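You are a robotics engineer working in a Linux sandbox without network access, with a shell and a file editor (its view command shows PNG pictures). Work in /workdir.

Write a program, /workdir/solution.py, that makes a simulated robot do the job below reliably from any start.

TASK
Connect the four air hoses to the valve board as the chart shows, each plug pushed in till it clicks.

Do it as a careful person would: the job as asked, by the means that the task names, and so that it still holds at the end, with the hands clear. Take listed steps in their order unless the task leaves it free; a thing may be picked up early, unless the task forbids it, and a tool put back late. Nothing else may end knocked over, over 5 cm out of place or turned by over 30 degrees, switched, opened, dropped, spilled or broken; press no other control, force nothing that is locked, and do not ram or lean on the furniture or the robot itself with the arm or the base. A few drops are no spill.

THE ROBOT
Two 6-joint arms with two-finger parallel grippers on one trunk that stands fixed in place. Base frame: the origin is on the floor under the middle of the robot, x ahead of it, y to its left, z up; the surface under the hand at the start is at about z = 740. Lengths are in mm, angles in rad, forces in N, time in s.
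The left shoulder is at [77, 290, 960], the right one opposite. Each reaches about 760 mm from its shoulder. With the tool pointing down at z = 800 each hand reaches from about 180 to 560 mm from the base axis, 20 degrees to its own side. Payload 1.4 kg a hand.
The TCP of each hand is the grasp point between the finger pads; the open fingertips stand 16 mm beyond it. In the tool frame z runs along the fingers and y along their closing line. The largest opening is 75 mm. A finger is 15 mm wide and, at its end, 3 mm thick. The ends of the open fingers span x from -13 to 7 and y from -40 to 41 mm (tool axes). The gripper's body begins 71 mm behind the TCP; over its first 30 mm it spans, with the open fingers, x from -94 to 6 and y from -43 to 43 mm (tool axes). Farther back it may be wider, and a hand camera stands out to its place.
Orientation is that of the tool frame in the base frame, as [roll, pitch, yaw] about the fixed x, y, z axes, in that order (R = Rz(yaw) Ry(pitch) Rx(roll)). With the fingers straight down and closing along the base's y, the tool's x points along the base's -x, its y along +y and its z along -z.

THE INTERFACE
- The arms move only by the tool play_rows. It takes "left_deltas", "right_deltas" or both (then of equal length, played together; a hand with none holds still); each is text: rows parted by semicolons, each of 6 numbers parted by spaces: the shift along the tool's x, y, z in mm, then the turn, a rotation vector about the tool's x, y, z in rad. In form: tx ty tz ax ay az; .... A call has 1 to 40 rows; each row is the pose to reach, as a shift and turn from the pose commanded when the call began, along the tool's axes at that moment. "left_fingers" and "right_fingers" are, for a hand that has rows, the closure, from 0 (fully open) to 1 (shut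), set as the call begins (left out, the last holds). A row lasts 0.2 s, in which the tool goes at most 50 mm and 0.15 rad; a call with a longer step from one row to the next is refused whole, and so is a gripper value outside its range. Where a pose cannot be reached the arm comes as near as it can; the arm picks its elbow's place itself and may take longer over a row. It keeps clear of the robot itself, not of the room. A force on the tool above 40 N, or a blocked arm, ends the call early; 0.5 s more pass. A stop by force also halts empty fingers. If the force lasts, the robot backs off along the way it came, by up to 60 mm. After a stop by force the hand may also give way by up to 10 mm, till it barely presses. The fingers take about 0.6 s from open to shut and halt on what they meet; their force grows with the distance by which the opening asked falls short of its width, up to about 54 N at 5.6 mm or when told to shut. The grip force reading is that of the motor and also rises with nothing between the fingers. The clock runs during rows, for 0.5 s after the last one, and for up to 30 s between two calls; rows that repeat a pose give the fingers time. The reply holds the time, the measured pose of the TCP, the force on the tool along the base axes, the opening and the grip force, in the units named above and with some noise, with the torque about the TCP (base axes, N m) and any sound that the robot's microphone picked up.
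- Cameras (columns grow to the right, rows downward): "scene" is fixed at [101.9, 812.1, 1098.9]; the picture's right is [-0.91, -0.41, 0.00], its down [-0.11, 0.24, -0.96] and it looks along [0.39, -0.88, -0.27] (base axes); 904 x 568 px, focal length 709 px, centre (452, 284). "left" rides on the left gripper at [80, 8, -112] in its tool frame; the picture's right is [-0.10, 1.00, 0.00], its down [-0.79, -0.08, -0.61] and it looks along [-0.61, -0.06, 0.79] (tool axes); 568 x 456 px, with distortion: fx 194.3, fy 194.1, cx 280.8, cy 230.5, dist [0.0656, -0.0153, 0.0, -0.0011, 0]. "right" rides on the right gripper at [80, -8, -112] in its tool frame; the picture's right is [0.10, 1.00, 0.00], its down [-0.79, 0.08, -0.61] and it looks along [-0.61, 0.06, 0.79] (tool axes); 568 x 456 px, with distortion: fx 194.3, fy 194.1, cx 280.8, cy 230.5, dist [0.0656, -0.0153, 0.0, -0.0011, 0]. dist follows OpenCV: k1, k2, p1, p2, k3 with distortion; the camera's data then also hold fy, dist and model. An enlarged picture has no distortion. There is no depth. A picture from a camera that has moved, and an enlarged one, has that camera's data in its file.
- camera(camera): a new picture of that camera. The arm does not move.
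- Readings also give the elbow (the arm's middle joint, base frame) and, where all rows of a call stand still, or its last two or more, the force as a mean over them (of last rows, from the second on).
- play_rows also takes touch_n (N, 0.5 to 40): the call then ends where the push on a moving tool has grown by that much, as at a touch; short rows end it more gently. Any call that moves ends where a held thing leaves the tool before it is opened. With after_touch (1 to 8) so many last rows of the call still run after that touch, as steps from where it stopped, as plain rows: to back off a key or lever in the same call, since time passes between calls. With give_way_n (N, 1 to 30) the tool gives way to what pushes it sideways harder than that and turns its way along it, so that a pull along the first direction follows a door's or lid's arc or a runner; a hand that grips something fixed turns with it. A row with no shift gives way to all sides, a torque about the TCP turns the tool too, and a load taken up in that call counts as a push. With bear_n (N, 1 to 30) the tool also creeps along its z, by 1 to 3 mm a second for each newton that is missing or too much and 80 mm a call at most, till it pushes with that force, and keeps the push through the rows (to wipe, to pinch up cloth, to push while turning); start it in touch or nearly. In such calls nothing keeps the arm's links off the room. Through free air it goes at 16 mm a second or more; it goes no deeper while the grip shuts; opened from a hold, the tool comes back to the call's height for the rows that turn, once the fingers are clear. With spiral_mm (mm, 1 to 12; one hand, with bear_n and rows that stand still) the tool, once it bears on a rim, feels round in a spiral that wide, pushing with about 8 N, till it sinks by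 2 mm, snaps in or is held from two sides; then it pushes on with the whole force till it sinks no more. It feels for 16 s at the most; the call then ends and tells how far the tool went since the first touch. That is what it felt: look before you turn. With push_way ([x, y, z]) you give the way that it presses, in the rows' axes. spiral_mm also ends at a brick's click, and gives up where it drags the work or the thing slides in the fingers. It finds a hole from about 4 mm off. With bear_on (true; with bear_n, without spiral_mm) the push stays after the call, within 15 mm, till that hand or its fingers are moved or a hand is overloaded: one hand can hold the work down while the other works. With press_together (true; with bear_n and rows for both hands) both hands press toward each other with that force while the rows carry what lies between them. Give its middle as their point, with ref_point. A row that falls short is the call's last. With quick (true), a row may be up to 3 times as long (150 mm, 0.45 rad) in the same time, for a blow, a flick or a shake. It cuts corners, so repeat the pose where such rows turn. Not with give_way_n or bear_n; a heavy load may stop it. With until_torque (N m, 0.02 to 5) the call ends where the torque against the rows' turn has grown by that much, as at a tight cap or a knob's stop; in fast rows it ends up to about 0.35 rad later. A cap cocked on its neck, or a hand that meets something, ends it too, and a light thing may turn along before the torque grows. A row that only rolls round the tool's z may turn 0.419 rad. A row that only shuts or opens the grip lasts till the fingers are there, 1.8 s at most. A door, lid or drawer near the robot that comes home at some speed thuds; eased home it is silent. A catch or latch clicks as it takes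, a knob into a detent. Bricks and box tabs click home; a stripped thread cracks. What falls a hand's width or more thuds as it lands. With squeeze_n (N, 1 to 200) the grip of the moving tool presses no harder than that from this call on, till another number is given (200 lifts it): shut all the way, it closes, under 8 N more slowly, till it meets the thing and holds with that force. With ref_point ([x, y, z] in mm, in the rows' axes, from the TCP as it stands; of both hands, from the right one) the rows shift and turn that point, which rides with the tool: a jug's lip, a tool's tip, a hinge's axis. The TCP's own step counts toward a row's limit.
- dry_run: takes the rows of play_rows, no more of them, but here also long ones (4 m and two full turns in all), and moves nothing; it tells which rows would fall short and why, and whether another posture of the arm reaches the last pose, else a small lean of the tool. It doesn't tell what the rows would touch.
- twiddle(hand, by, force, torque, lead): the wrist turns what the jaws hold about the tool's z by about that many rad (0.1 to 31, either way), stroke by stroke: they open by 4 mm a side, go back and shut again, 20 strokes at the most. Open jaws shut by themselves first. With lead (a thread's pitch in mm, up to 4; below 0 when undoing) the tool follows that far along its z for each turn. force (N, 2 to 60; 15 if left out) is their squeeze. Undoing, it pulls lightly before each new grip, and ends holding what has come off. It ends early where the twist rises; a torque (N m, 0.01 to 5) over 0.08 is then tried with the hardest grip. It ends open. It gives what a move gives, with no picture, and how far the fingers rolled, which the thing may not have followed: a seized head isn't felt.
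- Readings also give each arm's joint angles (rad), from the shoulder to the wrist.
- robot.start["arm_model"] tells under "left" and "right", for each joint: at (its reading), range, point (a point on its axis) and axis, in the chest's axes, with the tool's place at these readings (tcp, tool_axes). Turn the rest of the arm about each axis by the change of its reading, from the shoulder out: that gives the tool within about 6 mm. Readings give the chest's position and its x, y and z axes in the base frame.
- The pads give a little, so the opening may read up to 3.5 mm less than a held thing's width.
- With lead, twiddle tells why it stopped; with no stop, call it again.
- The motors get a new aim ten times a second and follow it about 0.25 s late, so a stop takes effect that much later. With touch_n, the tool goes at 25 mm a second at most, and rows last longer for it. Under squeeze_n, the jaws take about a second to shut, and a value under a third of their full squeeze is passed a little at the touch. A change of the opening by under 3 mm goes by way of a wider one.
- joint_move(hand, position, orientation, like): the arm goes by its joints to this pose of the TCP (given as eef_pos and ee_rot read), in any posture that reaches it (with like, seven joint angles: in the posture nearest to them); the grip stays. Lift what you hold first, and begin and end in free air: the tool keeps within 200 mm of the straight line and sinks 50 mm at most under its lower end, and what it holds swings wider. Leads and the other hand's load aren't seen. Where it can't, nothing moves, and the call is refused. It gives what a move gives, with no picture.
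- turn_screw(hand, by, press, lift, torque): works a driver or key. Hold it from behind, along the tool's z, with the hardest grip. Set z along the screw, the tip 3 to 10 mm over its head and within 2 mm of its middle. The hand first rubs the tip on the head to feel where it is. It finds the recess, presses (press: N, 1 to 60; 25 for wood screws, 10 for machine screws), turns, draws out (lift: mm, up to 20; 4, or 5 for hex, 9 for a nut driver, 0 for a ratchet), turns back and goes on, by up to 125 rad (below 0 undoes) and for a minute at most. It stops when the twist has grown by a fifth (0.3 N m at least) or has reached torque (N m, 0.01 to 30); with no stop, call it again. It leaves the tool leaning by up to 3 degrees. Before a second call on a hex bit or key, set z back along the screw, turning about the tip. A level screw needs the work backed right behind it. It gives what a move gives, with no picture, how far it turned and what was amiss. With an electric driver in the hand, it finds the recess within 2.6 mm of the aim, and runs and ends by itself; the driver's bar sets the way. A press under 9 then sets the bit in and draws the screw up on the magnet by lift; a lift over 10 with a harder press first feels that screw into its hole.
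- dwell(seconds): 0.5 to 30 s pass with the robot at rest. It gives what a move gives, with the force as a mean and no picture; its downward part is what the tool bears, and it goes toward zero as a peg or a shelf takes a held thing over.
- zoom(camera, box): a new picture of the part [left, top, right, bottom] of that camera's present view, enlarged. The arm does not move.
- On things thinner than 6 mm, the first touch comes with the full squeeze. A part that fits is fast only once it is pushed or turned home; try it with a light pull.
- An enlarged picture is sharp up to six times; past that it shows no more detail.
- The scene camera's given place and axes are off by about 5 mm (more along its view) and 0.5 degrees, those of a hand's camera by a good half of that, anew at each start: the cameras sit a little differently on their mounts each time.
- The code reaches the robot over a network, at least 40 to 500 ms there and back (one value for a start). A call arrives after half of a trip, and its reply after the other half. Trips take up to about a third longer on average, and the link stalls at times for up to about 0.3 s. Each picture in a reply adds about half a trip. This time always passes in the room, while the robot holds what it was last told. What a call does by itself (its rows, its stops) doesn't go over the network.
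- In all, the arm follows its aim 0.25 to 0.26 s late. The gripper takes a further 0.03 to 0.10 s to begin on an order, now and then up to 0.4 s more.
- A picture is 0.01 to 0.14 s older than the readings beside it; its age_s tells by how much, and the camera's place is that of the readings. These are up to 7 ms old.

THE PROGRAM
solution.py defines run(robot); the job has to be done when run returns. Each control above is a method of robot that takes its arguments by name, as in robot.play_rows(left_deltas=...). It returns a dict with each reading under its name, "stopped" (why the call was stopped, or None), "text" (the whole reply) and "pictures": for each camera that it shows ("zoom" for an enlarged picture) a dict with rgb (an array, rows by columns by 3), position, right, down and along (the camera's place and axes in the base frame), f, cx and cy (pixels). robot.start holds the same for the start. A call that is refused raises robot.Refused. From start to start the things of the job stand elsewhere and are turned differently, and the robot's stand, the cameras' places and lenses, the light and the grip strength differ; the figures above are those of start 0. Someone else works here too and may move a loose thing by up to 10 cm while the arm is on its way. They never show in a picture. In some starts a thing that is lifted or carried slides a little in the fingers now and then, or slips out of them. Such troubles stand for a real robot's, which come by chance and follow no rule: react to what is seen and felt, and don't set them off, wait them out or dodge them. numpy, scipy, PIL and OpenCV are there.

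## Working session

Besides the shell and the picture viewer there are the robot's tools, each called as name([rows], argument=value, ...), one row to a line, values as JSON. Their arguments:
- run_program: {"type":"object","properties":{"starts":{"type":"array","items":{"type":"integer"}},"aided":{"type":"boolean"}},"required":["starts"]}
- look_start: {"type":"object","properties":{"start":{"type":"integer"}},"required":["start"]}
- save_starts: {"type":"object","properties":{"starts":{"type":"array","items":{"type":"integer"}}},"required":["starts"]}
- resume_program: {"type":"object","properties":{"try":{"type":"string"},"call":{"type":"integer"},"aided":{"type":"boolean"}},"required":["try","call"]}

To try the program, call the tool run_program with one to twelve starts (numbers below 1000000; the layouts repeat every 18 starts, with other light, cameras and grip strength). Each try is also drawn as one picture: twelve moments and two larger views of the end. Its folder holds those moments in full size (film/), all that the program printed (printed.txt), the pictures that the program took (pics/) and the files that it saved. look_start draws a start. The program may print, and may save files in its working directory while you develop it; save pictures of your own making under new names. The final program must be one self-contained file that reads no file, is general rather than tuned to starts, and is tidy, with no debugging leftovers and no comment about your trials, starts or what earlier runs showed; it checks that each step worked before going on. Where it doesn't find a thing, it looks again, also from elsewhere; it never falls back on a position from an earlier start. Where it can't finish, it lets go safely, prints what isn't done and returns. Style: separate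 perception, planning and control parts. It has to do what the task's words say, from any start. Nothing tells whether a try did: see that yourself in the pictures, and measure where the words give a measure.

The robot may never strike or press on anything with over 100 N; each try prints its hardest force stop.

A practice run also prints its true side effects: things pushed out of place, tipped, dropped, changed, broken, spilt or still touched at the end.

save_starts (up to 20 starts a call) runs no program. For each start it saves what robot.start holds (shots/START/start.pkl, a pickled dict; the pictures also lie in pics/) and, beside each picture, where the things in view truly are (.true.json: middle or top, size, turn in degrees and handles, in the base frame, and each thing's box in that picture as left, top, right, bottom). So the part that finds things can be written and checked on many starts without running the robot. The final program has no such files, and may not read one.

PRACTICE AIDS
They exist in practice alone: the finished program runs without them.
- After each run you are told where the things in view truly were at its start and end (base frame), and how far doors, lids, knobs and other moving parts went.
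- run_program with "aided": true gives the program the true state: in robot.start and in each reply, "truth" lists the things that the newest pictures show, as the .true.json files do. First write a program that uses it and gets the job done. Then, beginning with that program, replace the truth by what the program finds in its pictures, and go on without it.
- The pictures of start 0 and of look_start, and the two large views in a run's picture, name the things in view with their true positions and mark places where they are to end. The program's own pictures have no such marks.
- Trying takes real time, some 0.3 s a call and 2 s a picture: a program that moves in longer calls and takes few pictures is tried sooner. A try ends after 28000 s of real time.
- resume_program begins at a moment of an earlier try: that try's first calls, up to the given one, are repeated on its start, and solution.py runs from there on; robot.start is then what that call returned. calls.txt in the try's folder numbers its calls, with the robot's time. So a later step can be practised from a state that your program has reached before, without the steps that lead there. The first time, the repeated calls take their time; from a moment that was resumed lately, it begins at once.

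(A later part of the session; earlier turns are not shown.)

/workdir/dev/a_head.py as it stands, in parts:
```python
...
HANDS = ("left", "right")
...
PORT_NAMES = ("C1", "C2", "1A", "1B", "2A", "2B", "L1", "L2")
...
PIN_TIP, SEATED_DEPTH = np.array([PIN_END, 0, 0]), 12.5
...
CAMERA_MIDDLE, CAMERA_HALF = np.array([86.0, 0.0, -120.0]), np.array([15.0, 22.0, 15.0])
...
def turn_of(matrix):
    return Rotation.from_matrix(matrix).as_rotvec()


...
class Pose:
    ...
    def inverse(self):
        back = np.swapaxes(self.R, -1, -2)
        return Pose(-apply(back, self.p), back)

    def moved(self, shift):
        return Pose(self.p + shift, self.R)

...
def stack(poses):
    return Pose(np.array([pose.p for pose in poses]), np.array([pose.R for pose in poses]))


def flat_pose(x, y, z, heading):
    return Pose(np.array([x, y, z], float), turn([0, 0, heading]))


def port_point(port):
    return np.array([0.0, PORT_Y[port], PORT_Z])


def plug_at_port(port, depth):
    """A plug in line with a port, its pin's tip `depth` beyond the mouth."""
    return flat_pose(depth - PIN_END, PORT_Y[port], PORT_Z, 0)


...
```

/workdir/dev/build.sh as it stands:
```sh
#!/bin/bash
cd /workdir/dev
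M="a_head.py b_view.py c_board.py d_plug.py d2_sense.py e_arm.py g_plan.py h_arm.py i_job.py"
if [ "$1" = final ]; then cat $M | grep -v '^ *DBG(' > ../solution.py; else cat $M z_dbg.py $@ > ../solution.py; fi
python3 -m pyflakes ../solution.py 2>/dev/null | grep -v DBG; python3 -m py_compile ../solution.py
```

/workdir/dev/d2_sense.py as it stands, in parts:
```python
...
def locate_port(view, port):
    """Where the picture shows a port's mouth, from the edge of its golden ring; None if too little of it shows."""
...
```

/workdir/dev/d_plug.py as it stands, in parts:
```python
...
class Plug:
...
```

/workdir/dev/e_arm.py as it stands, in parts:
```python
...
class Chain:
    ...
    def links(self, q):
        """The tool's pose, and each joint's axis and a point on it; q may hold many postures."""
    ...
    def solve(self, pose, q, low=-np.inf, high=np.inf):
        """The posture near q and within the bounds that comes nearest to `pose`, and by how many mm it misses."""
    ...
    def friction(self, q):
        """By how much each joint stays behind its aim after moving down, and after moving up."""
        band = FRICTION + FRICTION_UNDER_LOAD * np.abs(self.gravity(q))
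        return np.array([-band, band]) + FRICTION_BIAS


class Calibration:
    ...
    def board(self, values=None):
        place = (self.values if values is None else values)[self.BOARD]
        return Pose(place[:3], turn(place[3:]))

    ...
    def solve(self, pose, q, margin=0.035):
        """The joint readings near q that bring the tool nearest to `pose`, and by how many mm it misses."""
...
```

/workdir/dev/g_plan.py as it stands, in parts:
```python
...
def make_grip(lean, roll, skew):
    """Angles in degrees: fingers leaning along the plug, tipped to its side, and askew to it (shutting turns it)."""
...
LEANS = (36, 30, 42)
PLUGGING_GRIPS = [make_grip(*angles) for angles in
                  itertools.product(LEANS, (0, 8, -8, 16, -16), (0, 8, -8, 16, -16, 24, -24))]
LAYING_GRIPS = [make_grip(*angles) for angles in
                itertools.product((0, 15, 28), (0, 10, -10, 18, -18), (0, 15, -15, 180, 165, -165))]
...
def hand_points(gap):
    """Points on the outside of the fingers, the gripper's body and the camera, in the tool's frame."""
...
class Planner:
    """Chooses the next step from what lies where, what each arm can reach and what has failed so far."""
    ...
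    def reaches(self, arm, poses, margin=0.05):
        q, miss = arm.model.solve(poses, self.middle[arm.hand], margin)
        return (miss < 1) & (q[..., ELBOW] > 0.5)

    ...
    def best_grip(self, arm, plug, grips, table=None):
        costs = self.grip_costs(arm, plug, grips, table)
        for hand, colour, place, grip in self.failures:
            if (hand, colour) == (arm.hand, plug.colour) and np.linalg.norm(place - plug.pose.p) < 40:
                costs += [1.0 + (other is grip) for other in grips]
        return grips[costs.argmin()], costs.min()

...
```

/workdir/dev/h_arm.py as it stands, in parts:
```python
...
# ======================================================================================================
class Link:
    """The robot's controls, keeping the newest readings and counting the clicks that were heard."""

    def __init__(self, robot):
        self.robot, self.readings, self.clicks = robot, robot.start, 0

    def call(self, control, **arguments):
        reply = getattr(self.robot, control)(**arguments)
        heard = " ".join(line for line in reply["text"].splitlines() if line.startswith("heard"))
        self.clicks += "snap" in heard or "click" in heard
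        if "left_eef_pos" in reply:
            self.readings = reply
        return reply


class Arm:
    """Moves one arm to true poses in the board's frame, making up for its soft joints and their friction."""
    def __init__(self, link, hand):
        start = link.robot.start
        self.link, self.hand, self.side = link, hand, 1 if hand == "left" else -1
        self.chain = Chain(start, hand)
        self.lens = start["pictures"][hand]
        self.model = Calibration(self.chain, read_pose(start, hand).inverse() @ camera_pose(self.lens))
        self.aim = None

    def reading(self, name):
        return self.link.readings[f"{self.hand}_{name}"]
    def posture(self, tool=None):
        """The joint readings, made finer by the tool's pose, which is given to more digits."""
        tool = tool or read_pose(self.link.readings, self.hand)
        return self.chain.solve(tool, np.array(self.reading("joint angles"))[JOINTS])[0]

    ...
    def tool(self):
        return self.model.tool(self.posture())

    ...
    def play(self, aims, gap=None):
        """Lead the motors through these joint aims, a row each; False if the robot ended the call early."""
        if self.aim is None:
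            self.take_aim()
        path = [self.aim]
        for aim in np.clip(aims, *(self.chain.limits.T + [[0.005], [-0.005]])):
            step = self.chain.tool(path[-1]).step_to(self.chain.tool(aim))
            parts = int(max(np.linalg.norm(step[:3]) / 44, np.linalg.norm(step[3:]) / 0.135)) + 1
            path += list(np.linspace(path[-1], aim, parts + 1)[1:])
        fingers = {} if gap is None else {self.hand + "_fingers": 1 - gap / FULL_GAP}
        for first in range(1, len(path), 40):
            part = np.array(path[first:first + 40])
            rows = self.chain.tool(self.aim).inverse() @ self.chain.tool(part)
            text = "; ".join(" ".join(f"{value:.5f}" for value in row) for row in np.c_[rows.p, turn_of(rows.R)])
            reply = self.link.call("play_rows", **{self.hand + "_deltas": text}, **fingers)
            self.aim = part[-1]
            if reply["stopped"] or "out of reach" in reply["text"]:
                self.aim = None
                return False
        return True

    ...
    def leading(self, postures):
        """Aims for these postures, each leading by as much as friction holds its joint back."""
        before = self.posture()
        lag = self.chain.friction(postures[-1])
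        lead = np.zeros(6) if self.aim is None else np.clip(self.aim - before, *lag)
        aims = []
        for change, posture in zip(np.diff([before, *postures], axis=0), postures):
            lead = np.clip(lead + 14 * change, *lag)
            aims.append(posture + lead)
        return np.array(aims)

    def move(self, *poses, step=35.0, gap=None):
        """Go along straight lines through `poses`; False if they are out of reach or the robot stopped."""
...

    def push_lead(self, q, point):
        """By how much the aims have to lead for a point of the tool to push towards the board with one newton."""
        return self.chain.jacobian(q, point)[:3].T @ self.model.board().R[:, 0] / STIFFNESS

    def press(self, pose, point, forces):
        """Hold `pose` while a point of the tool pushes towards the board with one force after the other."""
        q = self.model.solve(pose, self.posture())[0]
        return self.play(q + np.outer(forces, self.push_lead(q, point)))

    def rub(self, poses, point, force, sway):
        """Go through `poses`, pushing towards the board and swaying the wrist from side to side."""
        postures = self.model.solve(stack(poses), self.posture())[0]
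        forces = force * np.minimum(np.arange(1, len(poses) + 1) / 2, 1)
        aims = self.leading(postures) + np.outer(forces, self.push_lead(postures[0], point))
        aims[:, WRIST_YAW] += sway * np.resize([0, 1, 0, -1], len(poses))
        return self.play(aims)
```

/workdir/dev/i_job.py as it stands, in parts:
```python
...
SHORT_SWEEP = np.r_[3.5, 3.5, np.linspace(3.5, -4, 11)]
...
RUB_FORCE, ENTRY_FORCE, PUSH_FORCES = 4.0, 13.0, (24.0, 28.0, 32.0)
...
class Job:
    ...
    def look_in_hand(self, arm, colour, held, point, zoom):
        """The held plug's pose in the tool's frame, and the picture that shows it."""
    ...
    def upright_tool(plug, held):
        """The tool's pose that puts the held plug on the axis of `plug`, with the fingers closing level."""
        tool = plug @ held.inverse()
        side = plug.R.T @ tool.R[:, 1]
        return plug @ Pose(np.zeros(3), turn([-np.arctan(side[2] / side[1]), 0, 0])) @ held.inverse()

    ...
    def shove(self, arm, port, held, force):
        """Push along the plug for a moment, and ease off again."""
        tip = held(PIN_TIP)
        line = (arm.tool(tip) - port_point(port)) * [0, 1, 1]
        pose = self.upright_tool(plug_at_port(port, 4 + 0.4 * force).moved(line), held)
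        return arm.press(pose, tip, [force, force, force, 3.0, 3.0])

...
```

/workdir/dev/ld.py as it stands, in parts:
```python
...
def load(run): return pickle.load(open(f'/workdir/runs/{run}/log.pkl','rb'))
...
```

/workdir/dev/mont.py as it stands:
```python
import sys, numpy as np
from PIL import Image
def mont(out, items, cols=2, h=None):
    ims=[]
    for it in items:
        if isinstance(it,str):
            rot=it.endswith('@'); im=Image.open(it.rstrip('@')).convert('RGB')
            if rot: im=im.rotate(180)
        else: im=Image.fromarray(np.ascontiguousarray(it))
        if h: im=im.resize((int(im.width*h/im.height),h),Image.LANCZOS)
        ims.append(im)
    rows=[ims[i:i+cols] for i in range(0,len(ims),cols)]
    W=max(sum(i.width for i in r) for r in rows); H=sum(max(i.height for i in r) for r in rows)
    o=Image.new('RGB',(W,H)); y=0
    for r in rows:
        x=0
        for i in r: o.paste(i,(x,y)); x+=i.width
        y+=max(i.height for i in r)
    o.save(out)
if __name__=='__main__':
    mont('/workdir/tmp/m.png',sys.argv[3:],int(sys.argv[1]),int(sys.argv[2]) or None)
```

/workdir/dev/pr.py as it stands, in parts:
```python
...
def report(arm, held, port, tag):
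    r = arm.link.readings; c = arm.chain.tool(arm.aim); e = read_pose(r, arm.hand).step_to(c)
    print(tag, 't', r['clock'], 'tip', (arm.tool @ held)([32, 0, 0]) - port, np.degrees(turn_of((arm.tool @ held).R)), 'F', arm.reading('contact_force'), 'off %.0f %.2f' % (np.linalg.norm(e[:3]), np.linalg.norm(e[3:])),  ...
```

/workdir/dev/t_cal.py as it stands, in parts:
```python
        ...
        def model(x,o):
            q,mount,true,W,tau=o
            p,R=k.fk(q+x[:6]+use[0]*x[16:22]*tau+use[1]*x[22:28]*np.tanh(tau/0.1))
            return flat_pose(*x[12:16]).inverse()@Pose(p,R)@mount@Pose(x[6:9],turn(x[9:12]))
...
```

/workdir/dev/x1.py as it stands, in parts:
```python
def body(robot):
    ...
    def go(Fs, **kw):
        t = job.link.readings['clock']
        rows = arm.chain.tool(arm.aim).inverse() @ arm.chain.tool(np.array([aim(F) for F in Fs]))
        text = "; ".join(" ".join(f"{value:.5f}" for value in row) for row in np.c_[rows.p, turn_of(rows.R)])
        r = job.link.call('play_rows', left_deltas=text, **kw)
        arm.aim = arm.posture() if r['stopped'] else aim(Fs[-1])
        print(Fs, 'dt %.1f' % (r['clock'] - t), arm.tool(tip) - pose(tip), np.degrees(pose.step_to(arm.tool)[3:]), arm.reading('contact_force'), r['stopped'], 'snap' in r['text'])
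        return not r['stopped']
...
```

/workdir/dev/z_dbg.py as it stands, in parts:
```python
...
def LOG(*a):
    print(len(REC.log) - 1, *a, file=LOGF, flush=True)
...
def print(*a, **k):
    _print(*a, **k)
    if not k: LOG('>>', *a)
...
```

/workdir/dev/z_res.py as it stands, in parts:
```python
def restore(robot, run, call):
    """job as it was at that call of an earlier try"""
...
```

View /workdir/tmp/m.png

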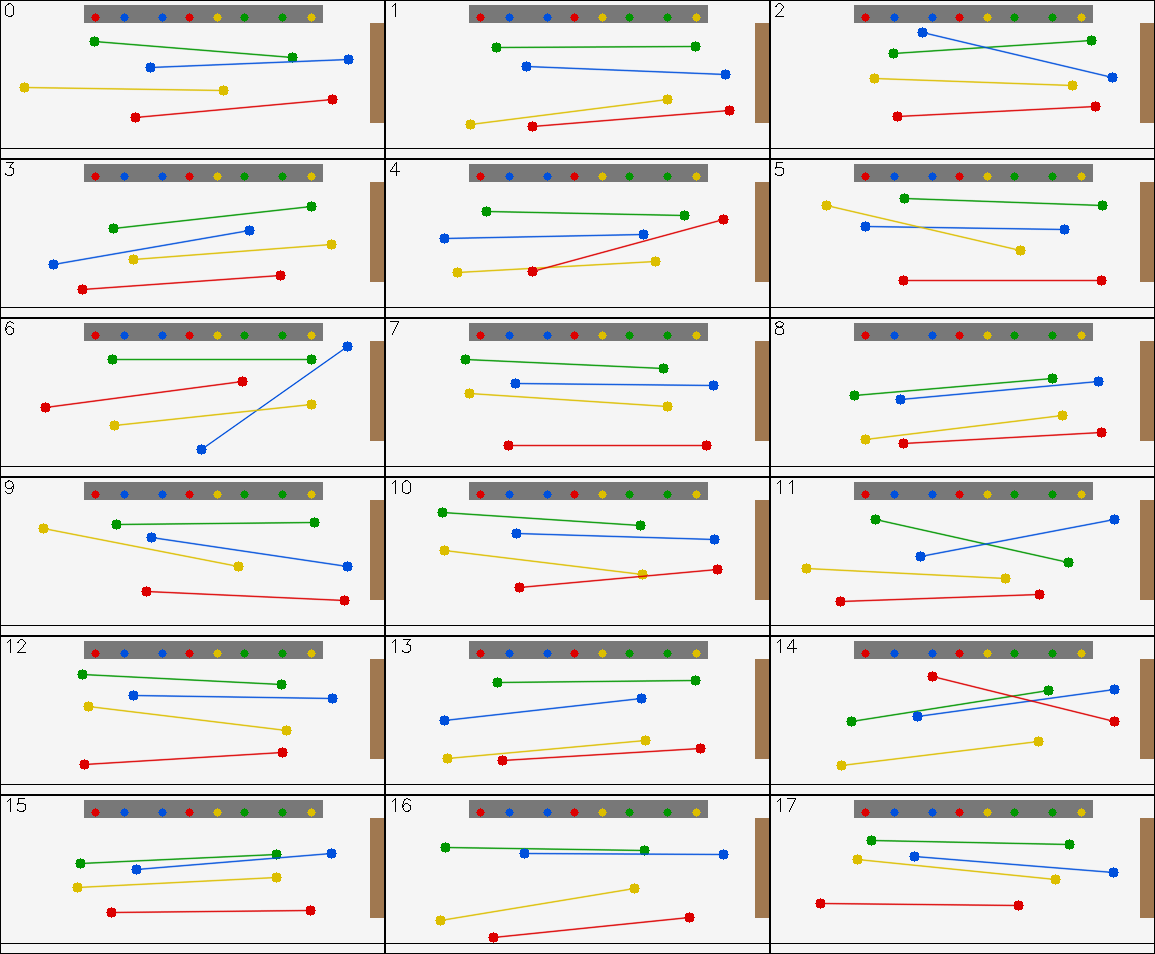

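```bash
cd /workdir/dev; cat x2.py | head -20; python3 - <<'E'
import re
s=open('h_arm.py').read()
s=s.replace('''        self.aim = None

    def reading''','''        self.aim, self.bias = None, np.zeros(6)

    def reading''')
s=s.replace('''        lead = np.zeros(6) if self.aim is None else np.clip(self.aim - before, *lag)''','''        lead = np.zeros(6) if self.aim is None else np.clip(self.aim - self.bias - before, *lag)''')
s=s.replace('''            aims.append(posture + lead)
''','''            aims.append(posture + lead + self.bias)
''')
s=s.replace('''    def push_lead(self''','''    def steady(self, pose):
        """Shake the joints free of their friction about `pose`, and learn by how much a load holds them off it."""
        q = self.model.solve(pose, self.posture())[0]
        low, high = self.chain.friction(q)
        if not self.play(q + self.bias + (low + high) / 2 + np.outer(SHAKE, (high - low) / 2)):
            return False
        self.bias = np.clip(self.bias + q - self.posture(), -MOST_BIAS, MOST_BIAS)
        return True

    def push_lead(self''')
s=s.replace('''        return self.play(q + np.outer(forces''','''        return self.play(q + self.bias + np.outer(forces''')
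s=s.replace('''class Link:''','''SHAKE = np.array([1.9, -1.7, 1.5, -1.3, 1.1, -0.9, 0.7, -0.5, 0, 0])
MOST_BIAS = np.array([0.03, 0.03, 0.03, 0.1, 0.1, 0.1])


class Link:''')
open('h_arm.py','w').write(s)
E
cat > x3.py <<'E'

def body(robot):
    job = restore(robot, '018_start5', 180); arm = job.arms[0]; held = job.held; port = 1; tip = held(PIN_TIP)
    def tr(tag):
        r = job.link.readings; ps = [o for o in r.get('truth', []) if o['name'] == 'blue hose plug' and o['centre'][1] > 100]
        LOG(tag, 'tip', arm.tool(tip) - port_point(port), 'bias', arm.bias * 1000, [(o['centre'], o['tilt']) for o in ps], arm.reading('contact_force'))
    def tool_at(depth, height=0.0, y=0.0):
        return job.upright_tool(plug_at_port(port, depth).moved([0, 1.4 + y, height]), held)
    tr('start')
    for i in range(4):
        arm.steady(tool_at(-11, 3)); tr('steady')
    arm.move(tool_at(-11, 3, 5), step=4.0); tr('y+5'); arm.steady(tool_at(-11, 3, 5)); tr('steady')
    arm.move(tool_at(-11, 3), step=4.0); tr('y0'); arm.steady(tool_at(-11, 3)); tr('steady')
    held, view = job.look_in_hand(arm, 'blue', held, arm.tool(held([20, 0, 3])), 5.0); LOG('mouth', locate_port(view, port)); tip = held(PIN_TIP)
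    arm.steady(tool_at(-6, 3.5)); tr('steady')
    for k in range(2):
        arm.rub([tool_at(2, 3.5)] * 4, tip, RUB_FORCE, 0); tr('touch')
        arm.rub([tool_at(2, h) for h in SHORT_SWEEP], tip, RUB_FORCE, 0.065); tr('rub')
        job.shove(arm, port, held, 13); tr('shove')
        arm.move(tool_at(-11, 3), step=4.0); tr('back'); arm.steady(tool_at(-6, 3.5)); tr('steady')
    for y, z in ((2.5, 2.5), (-3, 0)):
        arm.steady(tool_at(-6, z, y)); arm.steady(tool_at(-6, z, y)); tr('steady')
        arm.rub([tool_at(2, z, y)] * 4, tip, 2.0, 0); tr('touch')
        way = arm.tool.R.T @ [1, 0, 0]
        r = job.link.call('play_rows', left_deltas='; '.join(['0 0 0 0 0 0'] * 4), bear_n=10, spiral_mm=8, push_way=way.round(3).tolist()); tr('spiral')
        LOG(r['text'][:900].replace('\n', ' | ')[:200], r['clock'])
        arm.aim = None
        arm.move(tool_at(-14, 3), step=4.0); tr('back')
    LOG(robot.dry_run(left_deltas='0 0 -20 0 0 0; 300 0 0 0 0 0; 0 0 -900 0 0 0'))
E
./build.sh z_res.py x3.py
```

```text
def true_plug(job, arm):
    r = job.link.readings; p = np.array(r[arm.hand + '_eef_pos'])
    return min((o for o in r['truth'] if 'plug' in o['name']), key=lambda o: np.linalg.norm(o['centre'] - p))['centre']
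def trials(job, arm, port, colour, variants, n):
    held = job.held; rng = np.random.default_rng(0)
    def tool_at(depth, dy=0, dz=0): return job.upright_tool(plug_at_port(port, depth).moved(shift + [0, dy, dz]), held)
    shift = np.zeros(3)
    arm.move(tool_at(-25), step=12.); arm.move(tool_at(-10), step=6.)
    held, view = job.look_in_hand(arm, colour, held, arm.tool(held([20, 0, 3])), 5.0)
    base = locate_port(view, port) - port_point(port); tip = held(PIN_TIP); print('base', base)
    for k in range(n):
        off = rng.uniform(-3, 3, 2)
        for F, sway, heights in variants:
            shift = base + [0, *off]
            arm.move(tool_at(-20), step=12.); arm.move(tool_at(-10), tool_at(-2), step=4.)
            t0 = true_plug(job, arm)
            q = arm.posture(); postures = [arm.model.solve(tool_at(2, 0, dz), q)[0] for dz in heights]
            lag = arm.chain.friction(q); lead = np.clip(arm.aim - q, *lag); aims = []
            push = arm.chain.jacobian(q, tip)[:3].T @ (arm.model.board().R @ [1, 0, 0]) / STIFFNESS
            for i, (change, posture) in enumerate(zip(np.diff([q, *postures], axis=0), postures)):
```

resume_program(try="018_start5", call=180, aided=true)

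```text
start 5: the program ran to its end; ended at 415 s after 34 calls; force stops 0; side effects: ah blue hose a is still touched; picture: runs/019_start5/film.png
truly, at the start (base frame, mm): blue air hose middle [389.0, 16.0, 744.0]; blue hose plug middle [392.0, 196.0, 747.0], turned -75.0 degrees; blue hose plug middle [387.0, -165.0, 747.0], turned 74.0 degrees; red air hose middle [295.0, -52.0, 743.0]; red hose plug middle [295.0, 128.0, 747.0], turned 92.0 degrees; red hose plug middle [295.0, -233.0, 747.0], turned 73.0 degrees; yellow air hose middle [388.0, 91.0, 743.0]; yellow hose plug middle [430.0, 267.0, 747.0], turned 85.0 degrees; yellow hose plug middle [349.0, -86.0, 747.0], turned 72.0 degrees; green air hose middle [428.0, -54.0, 743.0]; green hose plug middle [443.0, 125.0, 747.0], turned 72.0 degrees; green hose plug middle [430.0, -234.0, 747.0], turned 98.0 degrees; blue handle middle [311.0, -345.0, 757.0], turned 84.0 degrees; yellow handle middle [347.0, -345.0, 757.0], turned 84.0 degrees; black handle middle [383.0, -345.0, 757.0], turned 84.0 degrees; handle board middle [383.0, -345.0, 745.0], turned -90.0 degrees
truly, at the end (base frame, mm): blue air hose middle [355.0, 98.0, 771.0]; blue hose plug middle [433.0, 148.0, 786.0], turned 172.0 degrees; blue hose plug middle [466.0, 75.0, 786.0], turned 91.0 degrees; red air hose middle [295.0, -52.0, 743.0]; red hose plug middle [295.0, 128.0, 747.0], turned 2.0 degrees; red hose plug middle [295.0, -233.0, 747.0], turned 73.0 degrees; yellow air hose middle [388.0, 91.0, 743.0]; yellow hose plug middle [430.0, 267.0, 747.0], turned 21.0 degrees; yellow hose plug middle [349.0, -86.0, 747.0], turned 76.0 degrees; green air hose middle [376.0, -91.0, 774.0]; green hose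 plug middle [466.0, -75.0, 786.0], turned 90.0 degrees; green hose plug middle [466.0, -144.0, 786.0], turned -88.0 degrees; blue handle middle [311.0, -345.0, 757.0], turned 84.0 degrees; yellow handle middle [347.0, -345.0, 757.0], turned 84.0 degrees; black handle middle [383.0, -345.0, 757.0], turned 84.0 degrees; handle board middle [383.0, -345.0, 745.0], turned -90.0 degrees
truly, parts that move: air supply valve turns from 0 (shut) to 90 (open) degrees: 90 at the start, 90 to 90 on the way, 90 at the end
```

```bash
cd /workdir/runs/019_start5; cut -c1-420 dbg.txt
```

```text
0 start tip [-7.1 -4.   6.5] bias [0. 0. 0. 0. 0. 0.] [([446.0, 138.0, 792.0], 91)] [-3.8, 1.1, 0.6]
1 steady tip [-11.8  -1.9   2.9] bias [ -7.4  -4.5  13.7 -19.5  -0.6 -18.4] [([441.0, 141.0, 788.0], 90)] [-0.2, -0.5, -1.1]
2 steady tip [-10.9   1.6   2.7] bias [ -5.8  -5.4  15.  -21.2   1.7 -22.1] [([442.0, 146.0, 788.0], 90)] [0.5, 0.3, -1.2]
3 steady tip [-10.4   1.5   3.3] bias [ -6.9  -6.8  18.6 -24.5  -2.9 -24.6] [([443.0, 145.0, 788.0], 90)] [0.2, 0.7, -0.8]
4 steady tip [-12.2   1.8   2.5] bias [ -7.9  -4.6  11.8 -19.2  -3.5 -21. ] [([441.0, 145.0, 788.0], 90)] [-1.0, 0.6, -1.5]
5 y+5 tip [-10.6   7.    4.2] bias [ -7.9  -4.6  11.8 -19.2  -3.5 -21. ] [([442.0, 150.0, 789.0], 90)] [2.4, -3.0, -1.2]
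6 steady tip [-11.2   5.5   3.5] bias [ -8.7  -1.9   8.2 -14.4  -0.7 -20.7] [([442.0, 150.0, 789.0], 90)] [-0.4, -0.4, 0.0]
7 y0 tip [-9.9  0.3  5.6] bias [ -8.7  -1.9   8.2 -14.4  -0.7 -20.7] [([444.0, 145.0, 791.0], 90)] [-2.6, 3.1, 0.4]
8 steady tip [-11.1   1.9   2.8] bias [ -8.5  -3.   11.5 -20.8  -2.1 -19.1] [([442.0, 145.0, 788.0], 90)] [-0.5, -0.5, -0.5]
9   held [-5.9 -0.5 19.1] change [ 5.1 -0.5 -2.1] [-1.5 -4.6  1.1] q 0.80
9 mouth [  0.  144.7  45.5]
10 steady tip [-2.5  1.7  6.2] bias [ -5.8  -0.8  13.6 -12.8  -5.9 -25. ] [([446.0, 146.0, 793.0], 86)] [-2.4, 0.4, -0.2]
11 touch tip [6.7 0.5 7.5] bias [ -5.8  -0.8  13.6 -12.8  -5.9 -25. ] [([454.0, 143.0, 794.0], 86)] [-9.1, 2.1, 0.6]
12 rub tip [ 6.6 -2.8  1.9] bias [ -5.8  -0.8  13.6 -12.8  -5.9 -25. ] [([454.0, 140.0, 789.0], 86)] [-3.5, 0.0, 3.9]
13 shove tip [ 6.4 -3.4  2.5] bias [ -5.8  -0.8  13.6 -12.8  -5.9 -25. ] [([454.0, 140.0, 789.0], 86)] [-5.9, 1.7, -0.5]
14 back tip [-14.2   0.2   0.3] bias [ -5.8  -0.8  13.6 -12.8  -5.9 -25. ] [([434.0, 146.0, 787.0], 85)] [4.8, -1.8, -1.7]
15 steady tip [-7.9  0.5  3.2] bias [ -7.    2.2  10.3 -14.9   0.1 -20.8] [([440.0, 145.0, 790.0], 85)] [-0.5, -0.3, -0.7]
16 touch tip [6.7 1.3 7.6] bias [ -7.    2.2  10.3 -14.9   0.1 -20.8] [([454.0, 143.0, 794.0], 86)] [-9.0, 0.9, 1.9]
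17 rub tip [ 6.7 -5.1  1.5] bias [ -7.    2.2  10.3 -14.9   0.1 -20.8] [([454.0, 138.0, 788.0], 86)] [-3.4, -1.1, 4.4]
18 shove tip [ 6.7 -5.2  1.7] bias [ -7.    2.2  10.3 -14.9   0.1 -20.8] [([454.0, 138.0, 789.0], 85)] [-6.9, 1.8, 0.6]
19 back tip [-10.4   1.    1.8] bias [ -7.    2.2  10.3 -14.9   0.1 -20.8] [([438.0, 146.0, 788.0], 85)] [3.5, -0.9, -1.7]
20 steady tip [-6.6  1.6  3.8] bias [ -8.    4.8   7.7 -15.   -1.7 -26. ] [([441.0, 145.0, 791.0], 86)] [0.3, -0.6, -0.9]
22 steady tip [-7.2  4.  -1.4] bias [ -8.8  -5.1   9.6 -14.5  -2.9 -18.6] [([441.0, 148.0, 785.0], 85)] [0.1, 0.7, -0.6]
23 touch tip [6.3 3.9 7.4] bias [ -8.8  -5.1   9.6 -14.5  -2.9 -18.6] [([454.0, 146.0, 794.0], 86)] [-6.1, 1.9, 1.1]
24   TEXT the left tool went since the first touch: [7.2, -1.9, 1.3] | stopped in row 4 (left hand): it sank and bears again, or is held from two sides; the commanded pose is now the measured one
24 spiral tip [12.6  1.1 -0.2] bias [ -8.8  -5.1   9.6 -14.5  -2.9 -18.6] [([460.0, 144.0, 789.0], 80)] [-0.6, -0.6, 2.0]
24 clock: 378.9 | left_eef_pos: [443.0, 143.4, 804.4] | left_ee_rot: [-3.136, 0.464, 3.093] | left_contact_force: [-0.6, -0.6, 2.0] | left_mean force: [-10.4, 1.47, 3.05] | left_ft_torque: [0.04, -0.17,  378.9
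26 back tip [-13.2   4.4   2.6] bias [ -8.8  -5.1   9.6 -14.5  -2.9 -18.6] [([435.0, 150.0, 789.0], 86)] [3.8, -0.8, -1.0]
28 steady tip [-3.8 -1.8  1.8] bias [-0.1  0.9  0.8 -0.9 -0.9  3.1] [([444.0, 142.0, 789.0], 86)] [1.6, -0.9, 0.2]
29 touch tip [ 6.2 -0.5  2.5] bias [-0.1  0.9  0.8 -0.9 -0.9  3.1] [([454.0, 142.0, 790.0], 86)] [-5.5, 1.6, 1.6]
30   TEXT the left tool went since the first touch: [4.3, -1.0, -5.0]
30 spiral tip [  9.3  -2.3 -18.5] bias [-0.1  0.9  0.8 -0.9 -0.9  3.1] [([454.0, 140.0, 774.0], 70)] [-14.0, -1.2, -3.1]
30 clock: 408.8 | left_eef_pos: [443.1, 141.5, 792.5] | left_ee_rot: [-3.124, 0.295, 3.065] | left_contact_force: [-14.0, -1.2, -3.1] | left_mean force: [-11.71, 1.67, 1.14] | left_ft_torque: [-0.01, 0.1 408.8
32 back tip [-15.6   3.   -0.4] bias [-0.1  0.9  0.8 -0.9 -0.9  3.1] [([433.0, 148.0, 786.0], 85)] [3.6, -1.8, -1.3]
33   TEXT left hand would fall short: row 2, 3 (row 2: the arm would meet the robot's body; short by 191.0 mm and 0.0 rad; no clear posture reaches the last pose from here)
33 {'stopped': None, 'text': "left hand would fall short: row 2, 3 (row 2: the arm would meet the robot's body; short by 191.0 mm and 0.0 rad; no clear posture reaches the last pose from here)", 'left hand would fall short': "row 2, 3 (row 2: the arm would meet the robot's body; short by 191.0 mm and 0.0 rad; no clear posture reaches the last pose from here)", 'truth': [{'name': 'blue air hose', 'centre': [355.0, 98.
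```

```bash
cd /workdir/dev; cat > x4.py <<'E'

def body(robot):
    import re
    job = restore(robot, '018_start5', 50)
    for arm in job.arms:
        B = arm.model.board(); LOG(arm.hand, 'board', B.p, np.degrees(B.heading))
        for lean, z in ((36, 7), (36, 90), (0, 7)):
          for heading in (0, 30, 60):
            for y in (-150, -75, 0, 75, 150, 225):
                g = make_grip(lean, 0, 0); h = np.radians(heading); res = []
                poses = [flat_pose(x, y, zz, h) @ g.tool for x, zz in ((-120, 150), (-120, z))] + [flat_pose(x, y, z, h) @ g.tool for x in range(-140, -281, -10)]
                q = job.planner.middle[arm.hand]; qs = []
                for p in poses: q, miss = arm.model.solve(p, q); qs.append(q); res.append(miss)
                rows = arm.chain.tool(arm.aim).inverse() @ arm.chain.tool(np.array(qs))
                text = "; ".join(" ".join(f"{v:.5f}" for v in row) for row in np.c_[rows.p, turn_of(rows.R)])
                t = robot.robot.dry_run(**{arm.hand + '_deltas': text})['text']
                m = re.search(r'row (\d+): ([^;]*);', t)
                if m and 'body' in t:
                    k = int(m.group(1)) - 1; tool = arm.chain.tool(qs[k]); pts = tool(hand_points(25)); 
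                    LOG(arm.hand, lean, z, heading, y, 'x', -140 - 10 * (k - 2), m.group(2)[-12:], 'cam', tool(CAMERA_MIDDLE).round(), 'wrist', arm.chain.links(qs[k])[2][3].round(), 'miss %.0f' % res[k])
                else: LOG(arm.hand, lean, z, heading, y, t[:90], 'miss %.0f' % max(res))
        break
E
./build.sh z_res.py x4.py
```

```text
(no output)
```

resume_program(try="018_start5", call=50)

```text
start 5: the program ran to its end; ended at 81 s after 55 calls; force stops 0; side effects: none; picture: runs/020_start5/film.png
truly, at the start (base frame, mm): blue air hose middle [389.0, 16.0, 744.0]; blue hose plug middle [392.0, 196.0, 747.0], turned -75.0 degrees; blue hose plug middle [387.0, -165.0, 747.0], turned 74.0 degrees; red air hose middle [295.0, -52.0, 743.0]; red hose plug middle [295.0, 128.0, 747.0], turned 92.0 degrees; red hose plug middle [295.0, -233.0, 747.0], turned 73.0 degrees; yellow air hose middle [388.0, 91.0, 743.0]; yellow hose plug middle [430.0, 267.0, 747.0], turned 85.0 degrees; yellow hose plug middle [349.0, -86.0, 747.0], turned 72.0 degrees; green air hose middle [428.0, -54.0, 743.0]; green hose plug middle [443.0, 125.0, 747.0], turned 72.0 degrees; green hose plug middle [430.0, -234.0, 747.0], turned 98.0 degrees; blue handle middle [311.0, -345.0, 757.0], turned 84.0 degrees; yellow handle middle [347.0, -345.0, 757.0], turned 84.0 degrees; black handle middle [383.0, -345.0, 757.0], turned 84.0 degrees; handle board middle [383.0, -345.0, 745.0], turned -90.0 degrees
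truly, at the end (base frame, mm): blue air hose middle [389.0, 16.0, 744.0]; blue hose plug middle [392.0, 196.0, 747.0], turned -75.0 degrees; blue hose plug middle [387.0, -165.0, 747.0], turned 74.0 degrees; red air hose middle [295.0, -52.0, 743.0]; red hose plug middle [295.0, 128.0, 747.0], turned 92.0 degrees; red hose plug middle [295.0, -233.0, 747.0], turned 73.0 degrees; yellow air hose middle [388.0, 91.0, 743.0]; yellow hose plug middle [430.0, 267.0, 747.0], turned 85.0 degrees; yellow hose plug middle [349.0, -86.0, 747.0], turned 72.0 degrees; green air hose middle [428.0, -54.0, 743.0]; green hose plug middle [443.0, 125.0, 747.0], turned 72.0 degrees; green hose plug middle [430.0, -234.0, 747.0], turned 98.0 degrees; yellow handle middle [347.0, -345.0, 757.0], turned 84.0 degrees; black handle middle [383.0, -345.0, 757.0], turned 84.0 degrees; blue handle middle [311.0, -345.0, 757.0], turned 84.0 degrees; red handle middle [419.0, -345.0, 757.0], turned 84.0 degrees
truly, parts that move: air supply valve turns from 0 (shut) to 90 (open) degrees: 90 at the start, 90 to 90 on the way, 90 at the end
```

```bash
cd /workdir/runs/020_start5; cut -c1-150 dbg.txt
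```

```text
0 left board [467.3   2.2 737.3] 0.47750706164060924
0 left 36 7 0 -150 left hand would fall short: row 1, 2, 3, 4, 5, 6, 7, 8, 9, 10, 11, 12, 13, 14, 15, 16, 17  miss 0
0 left 36 7 0 -75 left hand would fall short: row 1, 2, 3, 4, 5, 6, 7, 8, 9, 10, 11, 12, 13, 14, 15, 16, 17  miss 0
0 left 36 7 0 0 x -150 robot's body cam [175.  -4. 806.] wrist [238.  21. 988.] miss 0
0 left 36 7 0 75 x -150 robot's body cam [175.  72. 805.] wrist [231.  97. 985.] miss 0
0 left 36 7 0 150 x -150 robot's body cam [176. 148. 804.] wrist [223. 171. 983.] miss 0
0 left 36 7 0 225 x -160 robot's body cam [167. 224. 804.] wrist [203. 240. 980.] miss 0
0 left 36 7 30 -150 left hand would fall short: row 1, 2, 3, 4, 5, 6, 7, 8, 9, 10, 11, 12, 13, 14, 15, 16, 17  miss 238
0 left 36 7 30 -75 left hand would fall short: row 1, 2, 3, 4, 5, 6, 7, 8, 9, 10, 11, 12, 13, 14, 15, 16, 17  miss 0
0 left 36 7 30 0 x -160 robot's body cam [182. -77. 807.] wrist [251. -36. 993.] miss 0
0 left 36 7 30 75 x -160 robot's body cam [183.  -2. 806.] wrist [248.  44. 992.] miss 0
0 left 36 7 30 150 x -170 robot's body cam [173.  73. 806.] wrist [232. 123. 991.] miss 0
0 left 36 7 30 225 x -170 robot's body cam [174. 150. 805.] wrist [220. 202. 988.] miss 0
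0 left 36 7 60 -150 left hand would fall short: row 1, 2, 3, 4, 5, 6, 7, 8, 9, 10, 11, 12, 13, 14, 15, 16, 17  miss 95
0 left 36 7 60 -75 left hand would fall short: row 1, 2, 3, 4, 5, 6, 7, 8, 9, 10, 11, 12, 13, 14, 15, 16, 17  miss 150
0 left 36 7 60 0 left hand would fall short: row 1, 2, 3, 4, 5, 6, 7, 8, 9, 10, 11, 12, 13, 14, 15, 16, 17  miss 83
0 left 36 7 60 75 x -200 robot's body cam [182. -47. 807.] wrist [249.  -6. 989.] miss 23
0 left 36 7 60 150 x -210 robot's body cam [184.  19. 806.] wrist [238.  74. 990.] miss 0
0 left 36 7 60 225 x -210 robot's body cam [185.  95. 806.] wrist [232. 159. 991.] miss 0
0 left 36 90 0 -150 left hand would fall short: row 1, 2, 3, 4, 5, 6, 7, 8, 9, 10, 11, 12, 13, 14, 15, 16, 17  miss 0
0 left 36 90 0 -75 left hand would fall short: row 1, 2 (row 1: the arm would meet the other arm; short by 9. miss 0
0 left 36 90 0 0 every row is in reach miss 0
0 left 36 90 0 75 every row is in reach miss 0
0 left 36 90 0 150 every row is in reach miss 0
0 left 36 90 0 225 x -220 robot's body cam [106. 223. 889.] wrist [ 149.  244. 1066.] miss 0
0 left 36 90 30 -150 left hand would fall short: row 1, 2, 3, 4, 5, 6, 7, 8, 9, 10, 11, 12, 13, 14, 15, 16, 17  miss 46
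0 left 36 90 30 -75 left hand would fall short: row 1, 2, 3, 4, 5, 6, 7, 8, 9, 10, 11, 12, 13, 14, 15, 16, 17  miss 0
0 left 36 90 30 0 x -280 robot's body cam [ 61. -77. 891.] wrist [ 135.  -52. 1075.] miss 0
0 left 36 90 30 75 x -280 robot's body cam [ 61.  -2. 891.] wrist [ 135.   25. 1075.] miss 0
0 left 36 90 30 150 x -280 robot's body cam [ 61.  72. 890.] wrist [ 134.  105. 1076.] miss 0
0 left 36 90 30 225 x -280 robot's body cam [ 61. 147. 891.] wrist [ 129.  190. 1077.] miss 0
0 left 36 90 60 -150 left hand would fall short: row 1, 2, 3, 4, 5, 6, 7, 8, 9, 10, 11, 12, 13, 14, 15, 16, 17  miss 102
0 left 36 90 60 -75 left hand would fall short: row 1, 2, 3, 4, 5, 6, 7, 8, 9, 10, 11, 12, 13, 14, 15, 16, 17  miss 150
0 left 36 90 60 0 left hand would fall short: row 1, 2, 3, 4, 5, 6, 17 (row 1: the arm would meet the other  miss 83
0 left 36 90 60 75 x -280 robot's body cam [ 81. -27. 897.] wrist [ 168.  -15. 1071.] miss 70
0 left 36 90 60 150 x -280 robot's body cam [ 89.  38. 893.] wrist [ 169.   63. 1071.] miss 50
0 left 36 90 60 225 every row is in reach miss 10
0 left 0 7 0 -150 left hand would fall short: row 1, 2, 3, 4, 5, 6, 7, 8, 9, 10, 11, 12, 13, 14, 15, 16, 17  miss 250
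0 left 0 7 0 -75 left hand would fall short: row 1, 2, 3, 4, 5, 6, 7, 8, 9, 10, 11, 12, 13, 14, 15, 16, 17  miss 42
0 left 0 7 0 0 every row is in reach miss 0
0 left 0 7 0 75 every row is in reach miss 0
0 left 0 7 0 150 every row is in reach miss 0
0 left 0 7 0 225 x -280 robot's body cam [110. 225. 875.] wrist [238. 224. 997.] miss 0
0 left 0 7 30 -150 left hand would fall short: row 1, 2, 3, 4, 5, 6, 7, 8, 9, 10, 11, 12, 13, 14, 15, 16, 17  miss 257
0 left 0 7 30 -75 left hand would fall short: row 1, 2, 3, 4, 5, 6, 7, 8, 9, 10, 11, 12, 13, 14, 15, 16, 17  miss 0
0 left 0 7 30 0 every row is in reach miss 0
0 left 0 7 30 75 every row is in reach miss 0
0 left 0 7 30 150 every row is in reach miss 0
0 left 0 7 30 225 every row is in reach miss 0
0 left 0 7 60 -150 left hand would fall short: row 1, 2, 3, 4, 5, 6, 7, 8, 9, 10, 11, 12, 13, 14, 15, 16, 17  miss 54
0 left 0 7 60 -75 left hand would fall short: row 2, 3, 4, 5, 6, 7, 8, 9, 10, 11, 12, 13, 14, 15, 16, 17 (ro miss 29
0 left 0 7 60 0 x -280 robot's body cam [143. -71. 882.] wrist [214.  40. 998.] miss 8
0 left 0 7 60 75 x -280 robot's body cam [148.   1. 881.] wrist [214. 115. 997.] miss 0
0 left 0 7 60 150 x -280 robot's body cam [148.  77. 880.] wrist [214. 191. 997.] miss 0
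0 left 0 7 60 225 x -280 robot's body cam [149. 154. 878.] wrist [214. 266. 997.] miss 0
```

```bash
cd /workdir/dev; cat > r2.py <<'E'
from ld import *
L=load('018_start5'); notes=pickle.load(open('/workdir/runs/018_start5/notes.pkl','rb'))
class R: start=L[0][2]
link=Link(R); arms=[Arm(link,h) for h in HANDS]
for by in (0,-50,50):
    for a in arms: a.model.values[25]=by
    P=Planner(arms,['red','blue','blue','red','yellow','green','green','yellow'])
    print('board y',by,'push',{a.hand:[PORT_NAMES[p] for p in range(8) if P.reaches(a,stack([plug_at_port(p,37)@make_grip(l,0,0).tool for l in LEANS])).all()] for a in arms})
    ys=range(-260,330,30); print(' '*22,' '.join('%4d'%y for y in ys))
    for a in arms:
        for h in (-90,90):
            for x in (-45,-130):
                print('%5s h%4d x%5d     '%(a.hand,h,x),' '.join('%4.1f'%min(P.best_grip(a,Plug('red',flat_pose(x,y,7.25,np.radians(h)),1),PLUGGING_GRIPS)[1],99) for y in ys).replace('99.0','   -'))
    if by==0:
      for a in arms:
        for h in (-90,90):
                print('lay %5s h%4d x-100 '%(a.hand,h),' '.join('%4.1f'%min(P.best_grip(a,Plug('red',flat_pose(-100,y,7.25,np.radians(h)),1),[g for g in LAYING_GRIPS if not g.turned_back])[1],99) for y in ys).replace('99.0','   -'))
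E
python3 r2.py
```

```text
board y 0 push {'left': ['C1', 'C2', '1A', '1B', '2A', '2B'], 'right': ['1A', '1B', '2A', '2B', 'L1', 'L2']}
                       -260 -230 -200 -170 -140 -110  -80  -50  -20   10   40   70  100  130  160  190  220  250  280  310
 left h -90 x  -45       1.4  0.5  0.3  0.2  0.2  0.2  0.2  0.2  0.2  0.2  0.2  0.2  0.2  0.2  0.2  0.0  0.0  0.0  0.0  0.0
 left h -90 x -130       0.2  0.0  0.0  0.0  0.0  0.0  0.0  0.0  0.0  0.0  0.0  0.0  0.0  0.0  0.0  0.0  0.0  0.0  0.0  0.0
 left h  90 x  -45         -    -    -    -    -    -    -    -    -  2.5  2.0  1.4  1.4  0.9  0.7  0.2  0.2  0.2  0.0  0.0
 left h  90 x -130         -    -    -    -    -    -    -    -    -    -    -  2.5  2.3  1.7  1.2  0.7  0.2  0.2  0.0  0.0
right h -90 x  -45       0.2  0.2  0.2  0.2  0.7  0.9  1.4  2.0  2.0    -    -    -    -    -    -    -    -    -    -    -
right h -90 x -130       0.0  0.2  0.5  0.9  1.4  2.0  2.5  2.8    -    -    -    -    -    -    -    -    -    -    -    -
right h  90 x  -45       0.2  0.2  0.0  0.2  0.2  0.2  0.2  0.2  0.2  0.2  0.2  0.2  0.2  0.2  0.2  0.2  0.3  0.8    -    -
right h  90 x -130       0.0  0.0  0.0  0.0  0.0  0.0  0.0  0.0  0.0  0.0  0.0  0.0  0.0  0.0  0.0  0.0  0.0  0.0  0.2  1.4
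lay  left h -90 x-100     -  1.3  1.3  0.8  0.8  0.8  0.8  0.8  0.8  0.8  0.8  0.8  0.8  0.8  0.8  0.8  0.8  0.8  0.8  0.8
lay  left h  90 x-100     -    -    -    -    -    -    -    - 14.5 14.5  5.6  5.6  2.0  1.6  1.6  1.3  0.8  0.8  0.8  0.8
lay right h -90 x-100   0.8  0.8  1.3  1.6  1.6  1.6  2.0  5.6  6.1 14.5 14.9    -    -    -    -    -    -    -    -    -
lay right h  90 x-100   0.8  0.8  0.8  0.8  0.8  0.8  0.8  0.8  0.8  0.8  0.8  0.8  0.8  0.8  0.8  0.8  1.3  2.2    -    -
board y -50 push {'left': ['C1', 'C2', '1A', '1B', '2A'], 'right': ['C2', '1A', '1B', '2A', '2B', 'L1', 'L2']}
                       -260 -230 -200 -170 -140 -110  -80  -50  -20   10   40   70  100  130  160  190  220  250  280  310
 left h -90 x  -45         -    -  0.8  0.3  0.2  0.2  0.2  0.2  0.2  0.2  0.2  0.2  0.2  0.2  0.2  0.0  0.0  0.0  0.0  0.0
 left h -90 x -130       1.4  0.2  0.0  0.0  0.0  0.0  0.0  0.0  0.0  0.0  0.0  0.0  0.0  0.0  0.0  0.0  0.0  0.0  0.0  0.0
 left h  90 x  -45         -    -    -    -    -    -    -    -    -    -    -  2.5  2.0  1.4  0.9  0.7  0.2  0.2  0.0  0.0
 left h  90 x -130         -    -    -    -    -    -    -    -    -    -    -    -  2.8  2.5  2.0  1.4  0.9  0.5  0.2  0.0
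right h -90 x  -45       0.2  0.2  0.2  0.2  0.2  0.7  0.9  1.4  1.4  2.0  2.5    -    -    -    -    -    -    -    -    -
right h -90 x -130       0.0  0.0  0.2  0.2  0.7  1.2  1.7  2.3  2.5    -    -    -    -    -    -    -    -    -    -    -
right h  90 x  -45       0.2  0.2  0.0  0.2  0.2  0.2  0.2  0.2  0.2  0.2  0.2  0.2  0.2  0.2  0.2  0.2  0.2  0.3  0.5  1.4
right h  90 x -130       0.0  0.0  0.0  0.0  0.0  0.0  0.0  0.0  0.0  0.0  0.0  0.0  0.0  0.0  0.0  0.0  0.0  0.0  0.0  0.2
board y 50 push {'left': ['C1', 'C2', '1A', '1B', '2A', '2B', 'L1'], 'right': ['1B', '2A', '2B', 'L1', 'L2']}
                       -260 -230 -200 -170 -140 -110  -80  -50  -20   10   40   70  100  130  160  190  220  250  280  310
 left h -90 x  -45       0.3  0.2  0.2  0.2  0.2  0.2  0.2  0.2  0.2  0.2  0.2  0.2  0.2  0.2  0.2  0.0  0.0  0.0  0.0  0.0
 left h -90 x -130       0.0  0.0  0.0  0.0  0.0  0.0  0.0  0.0  0.0  0.0  0.0  0.0  0.0  0.0  0.0  0.0  0.0  0.0  0.0  0.2
 left h  90 x  -45         -    -    -    -    -    -    -  2.5  2.0  2.0  1.4  0.9  0.7  0.2  0.2  0.2  0.2  0.2  0.0  0.0
 left h  90 x -130         -    -    -    -    -    -    -    -    -  2.8  2.3  1.7  1.2  0.9  0.5  0.2  0.0  0.0  0.0  0.0
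right h -90 x  -45       0.2  0.2  0.7  0.9  1.4  2.0  2.0  2.5    -    -    -    -    -    -    -    -    -    -    -    -
right h -90 x -130       0.5  0.9  1.2  1.7  2.3  2.8    -    -    -    -    -    -    -    -    -    -    -    -    -    -
right h  90 x  -45       0.2  0.2  0.0  0.2  0.2  0.2  0.2  0.2  0.2  0.2  0.2  0.2  0.2  0.2  0.3  0.5  1.4    -    -    -
right h  90 x -130       0.0  0.0  0.0  0.0  0.0  0.0  0.0  0.0  0.0  0.0  0.0  0.0  0.0  0.0  0.0  0.0  0.2  0.5    -    -
```

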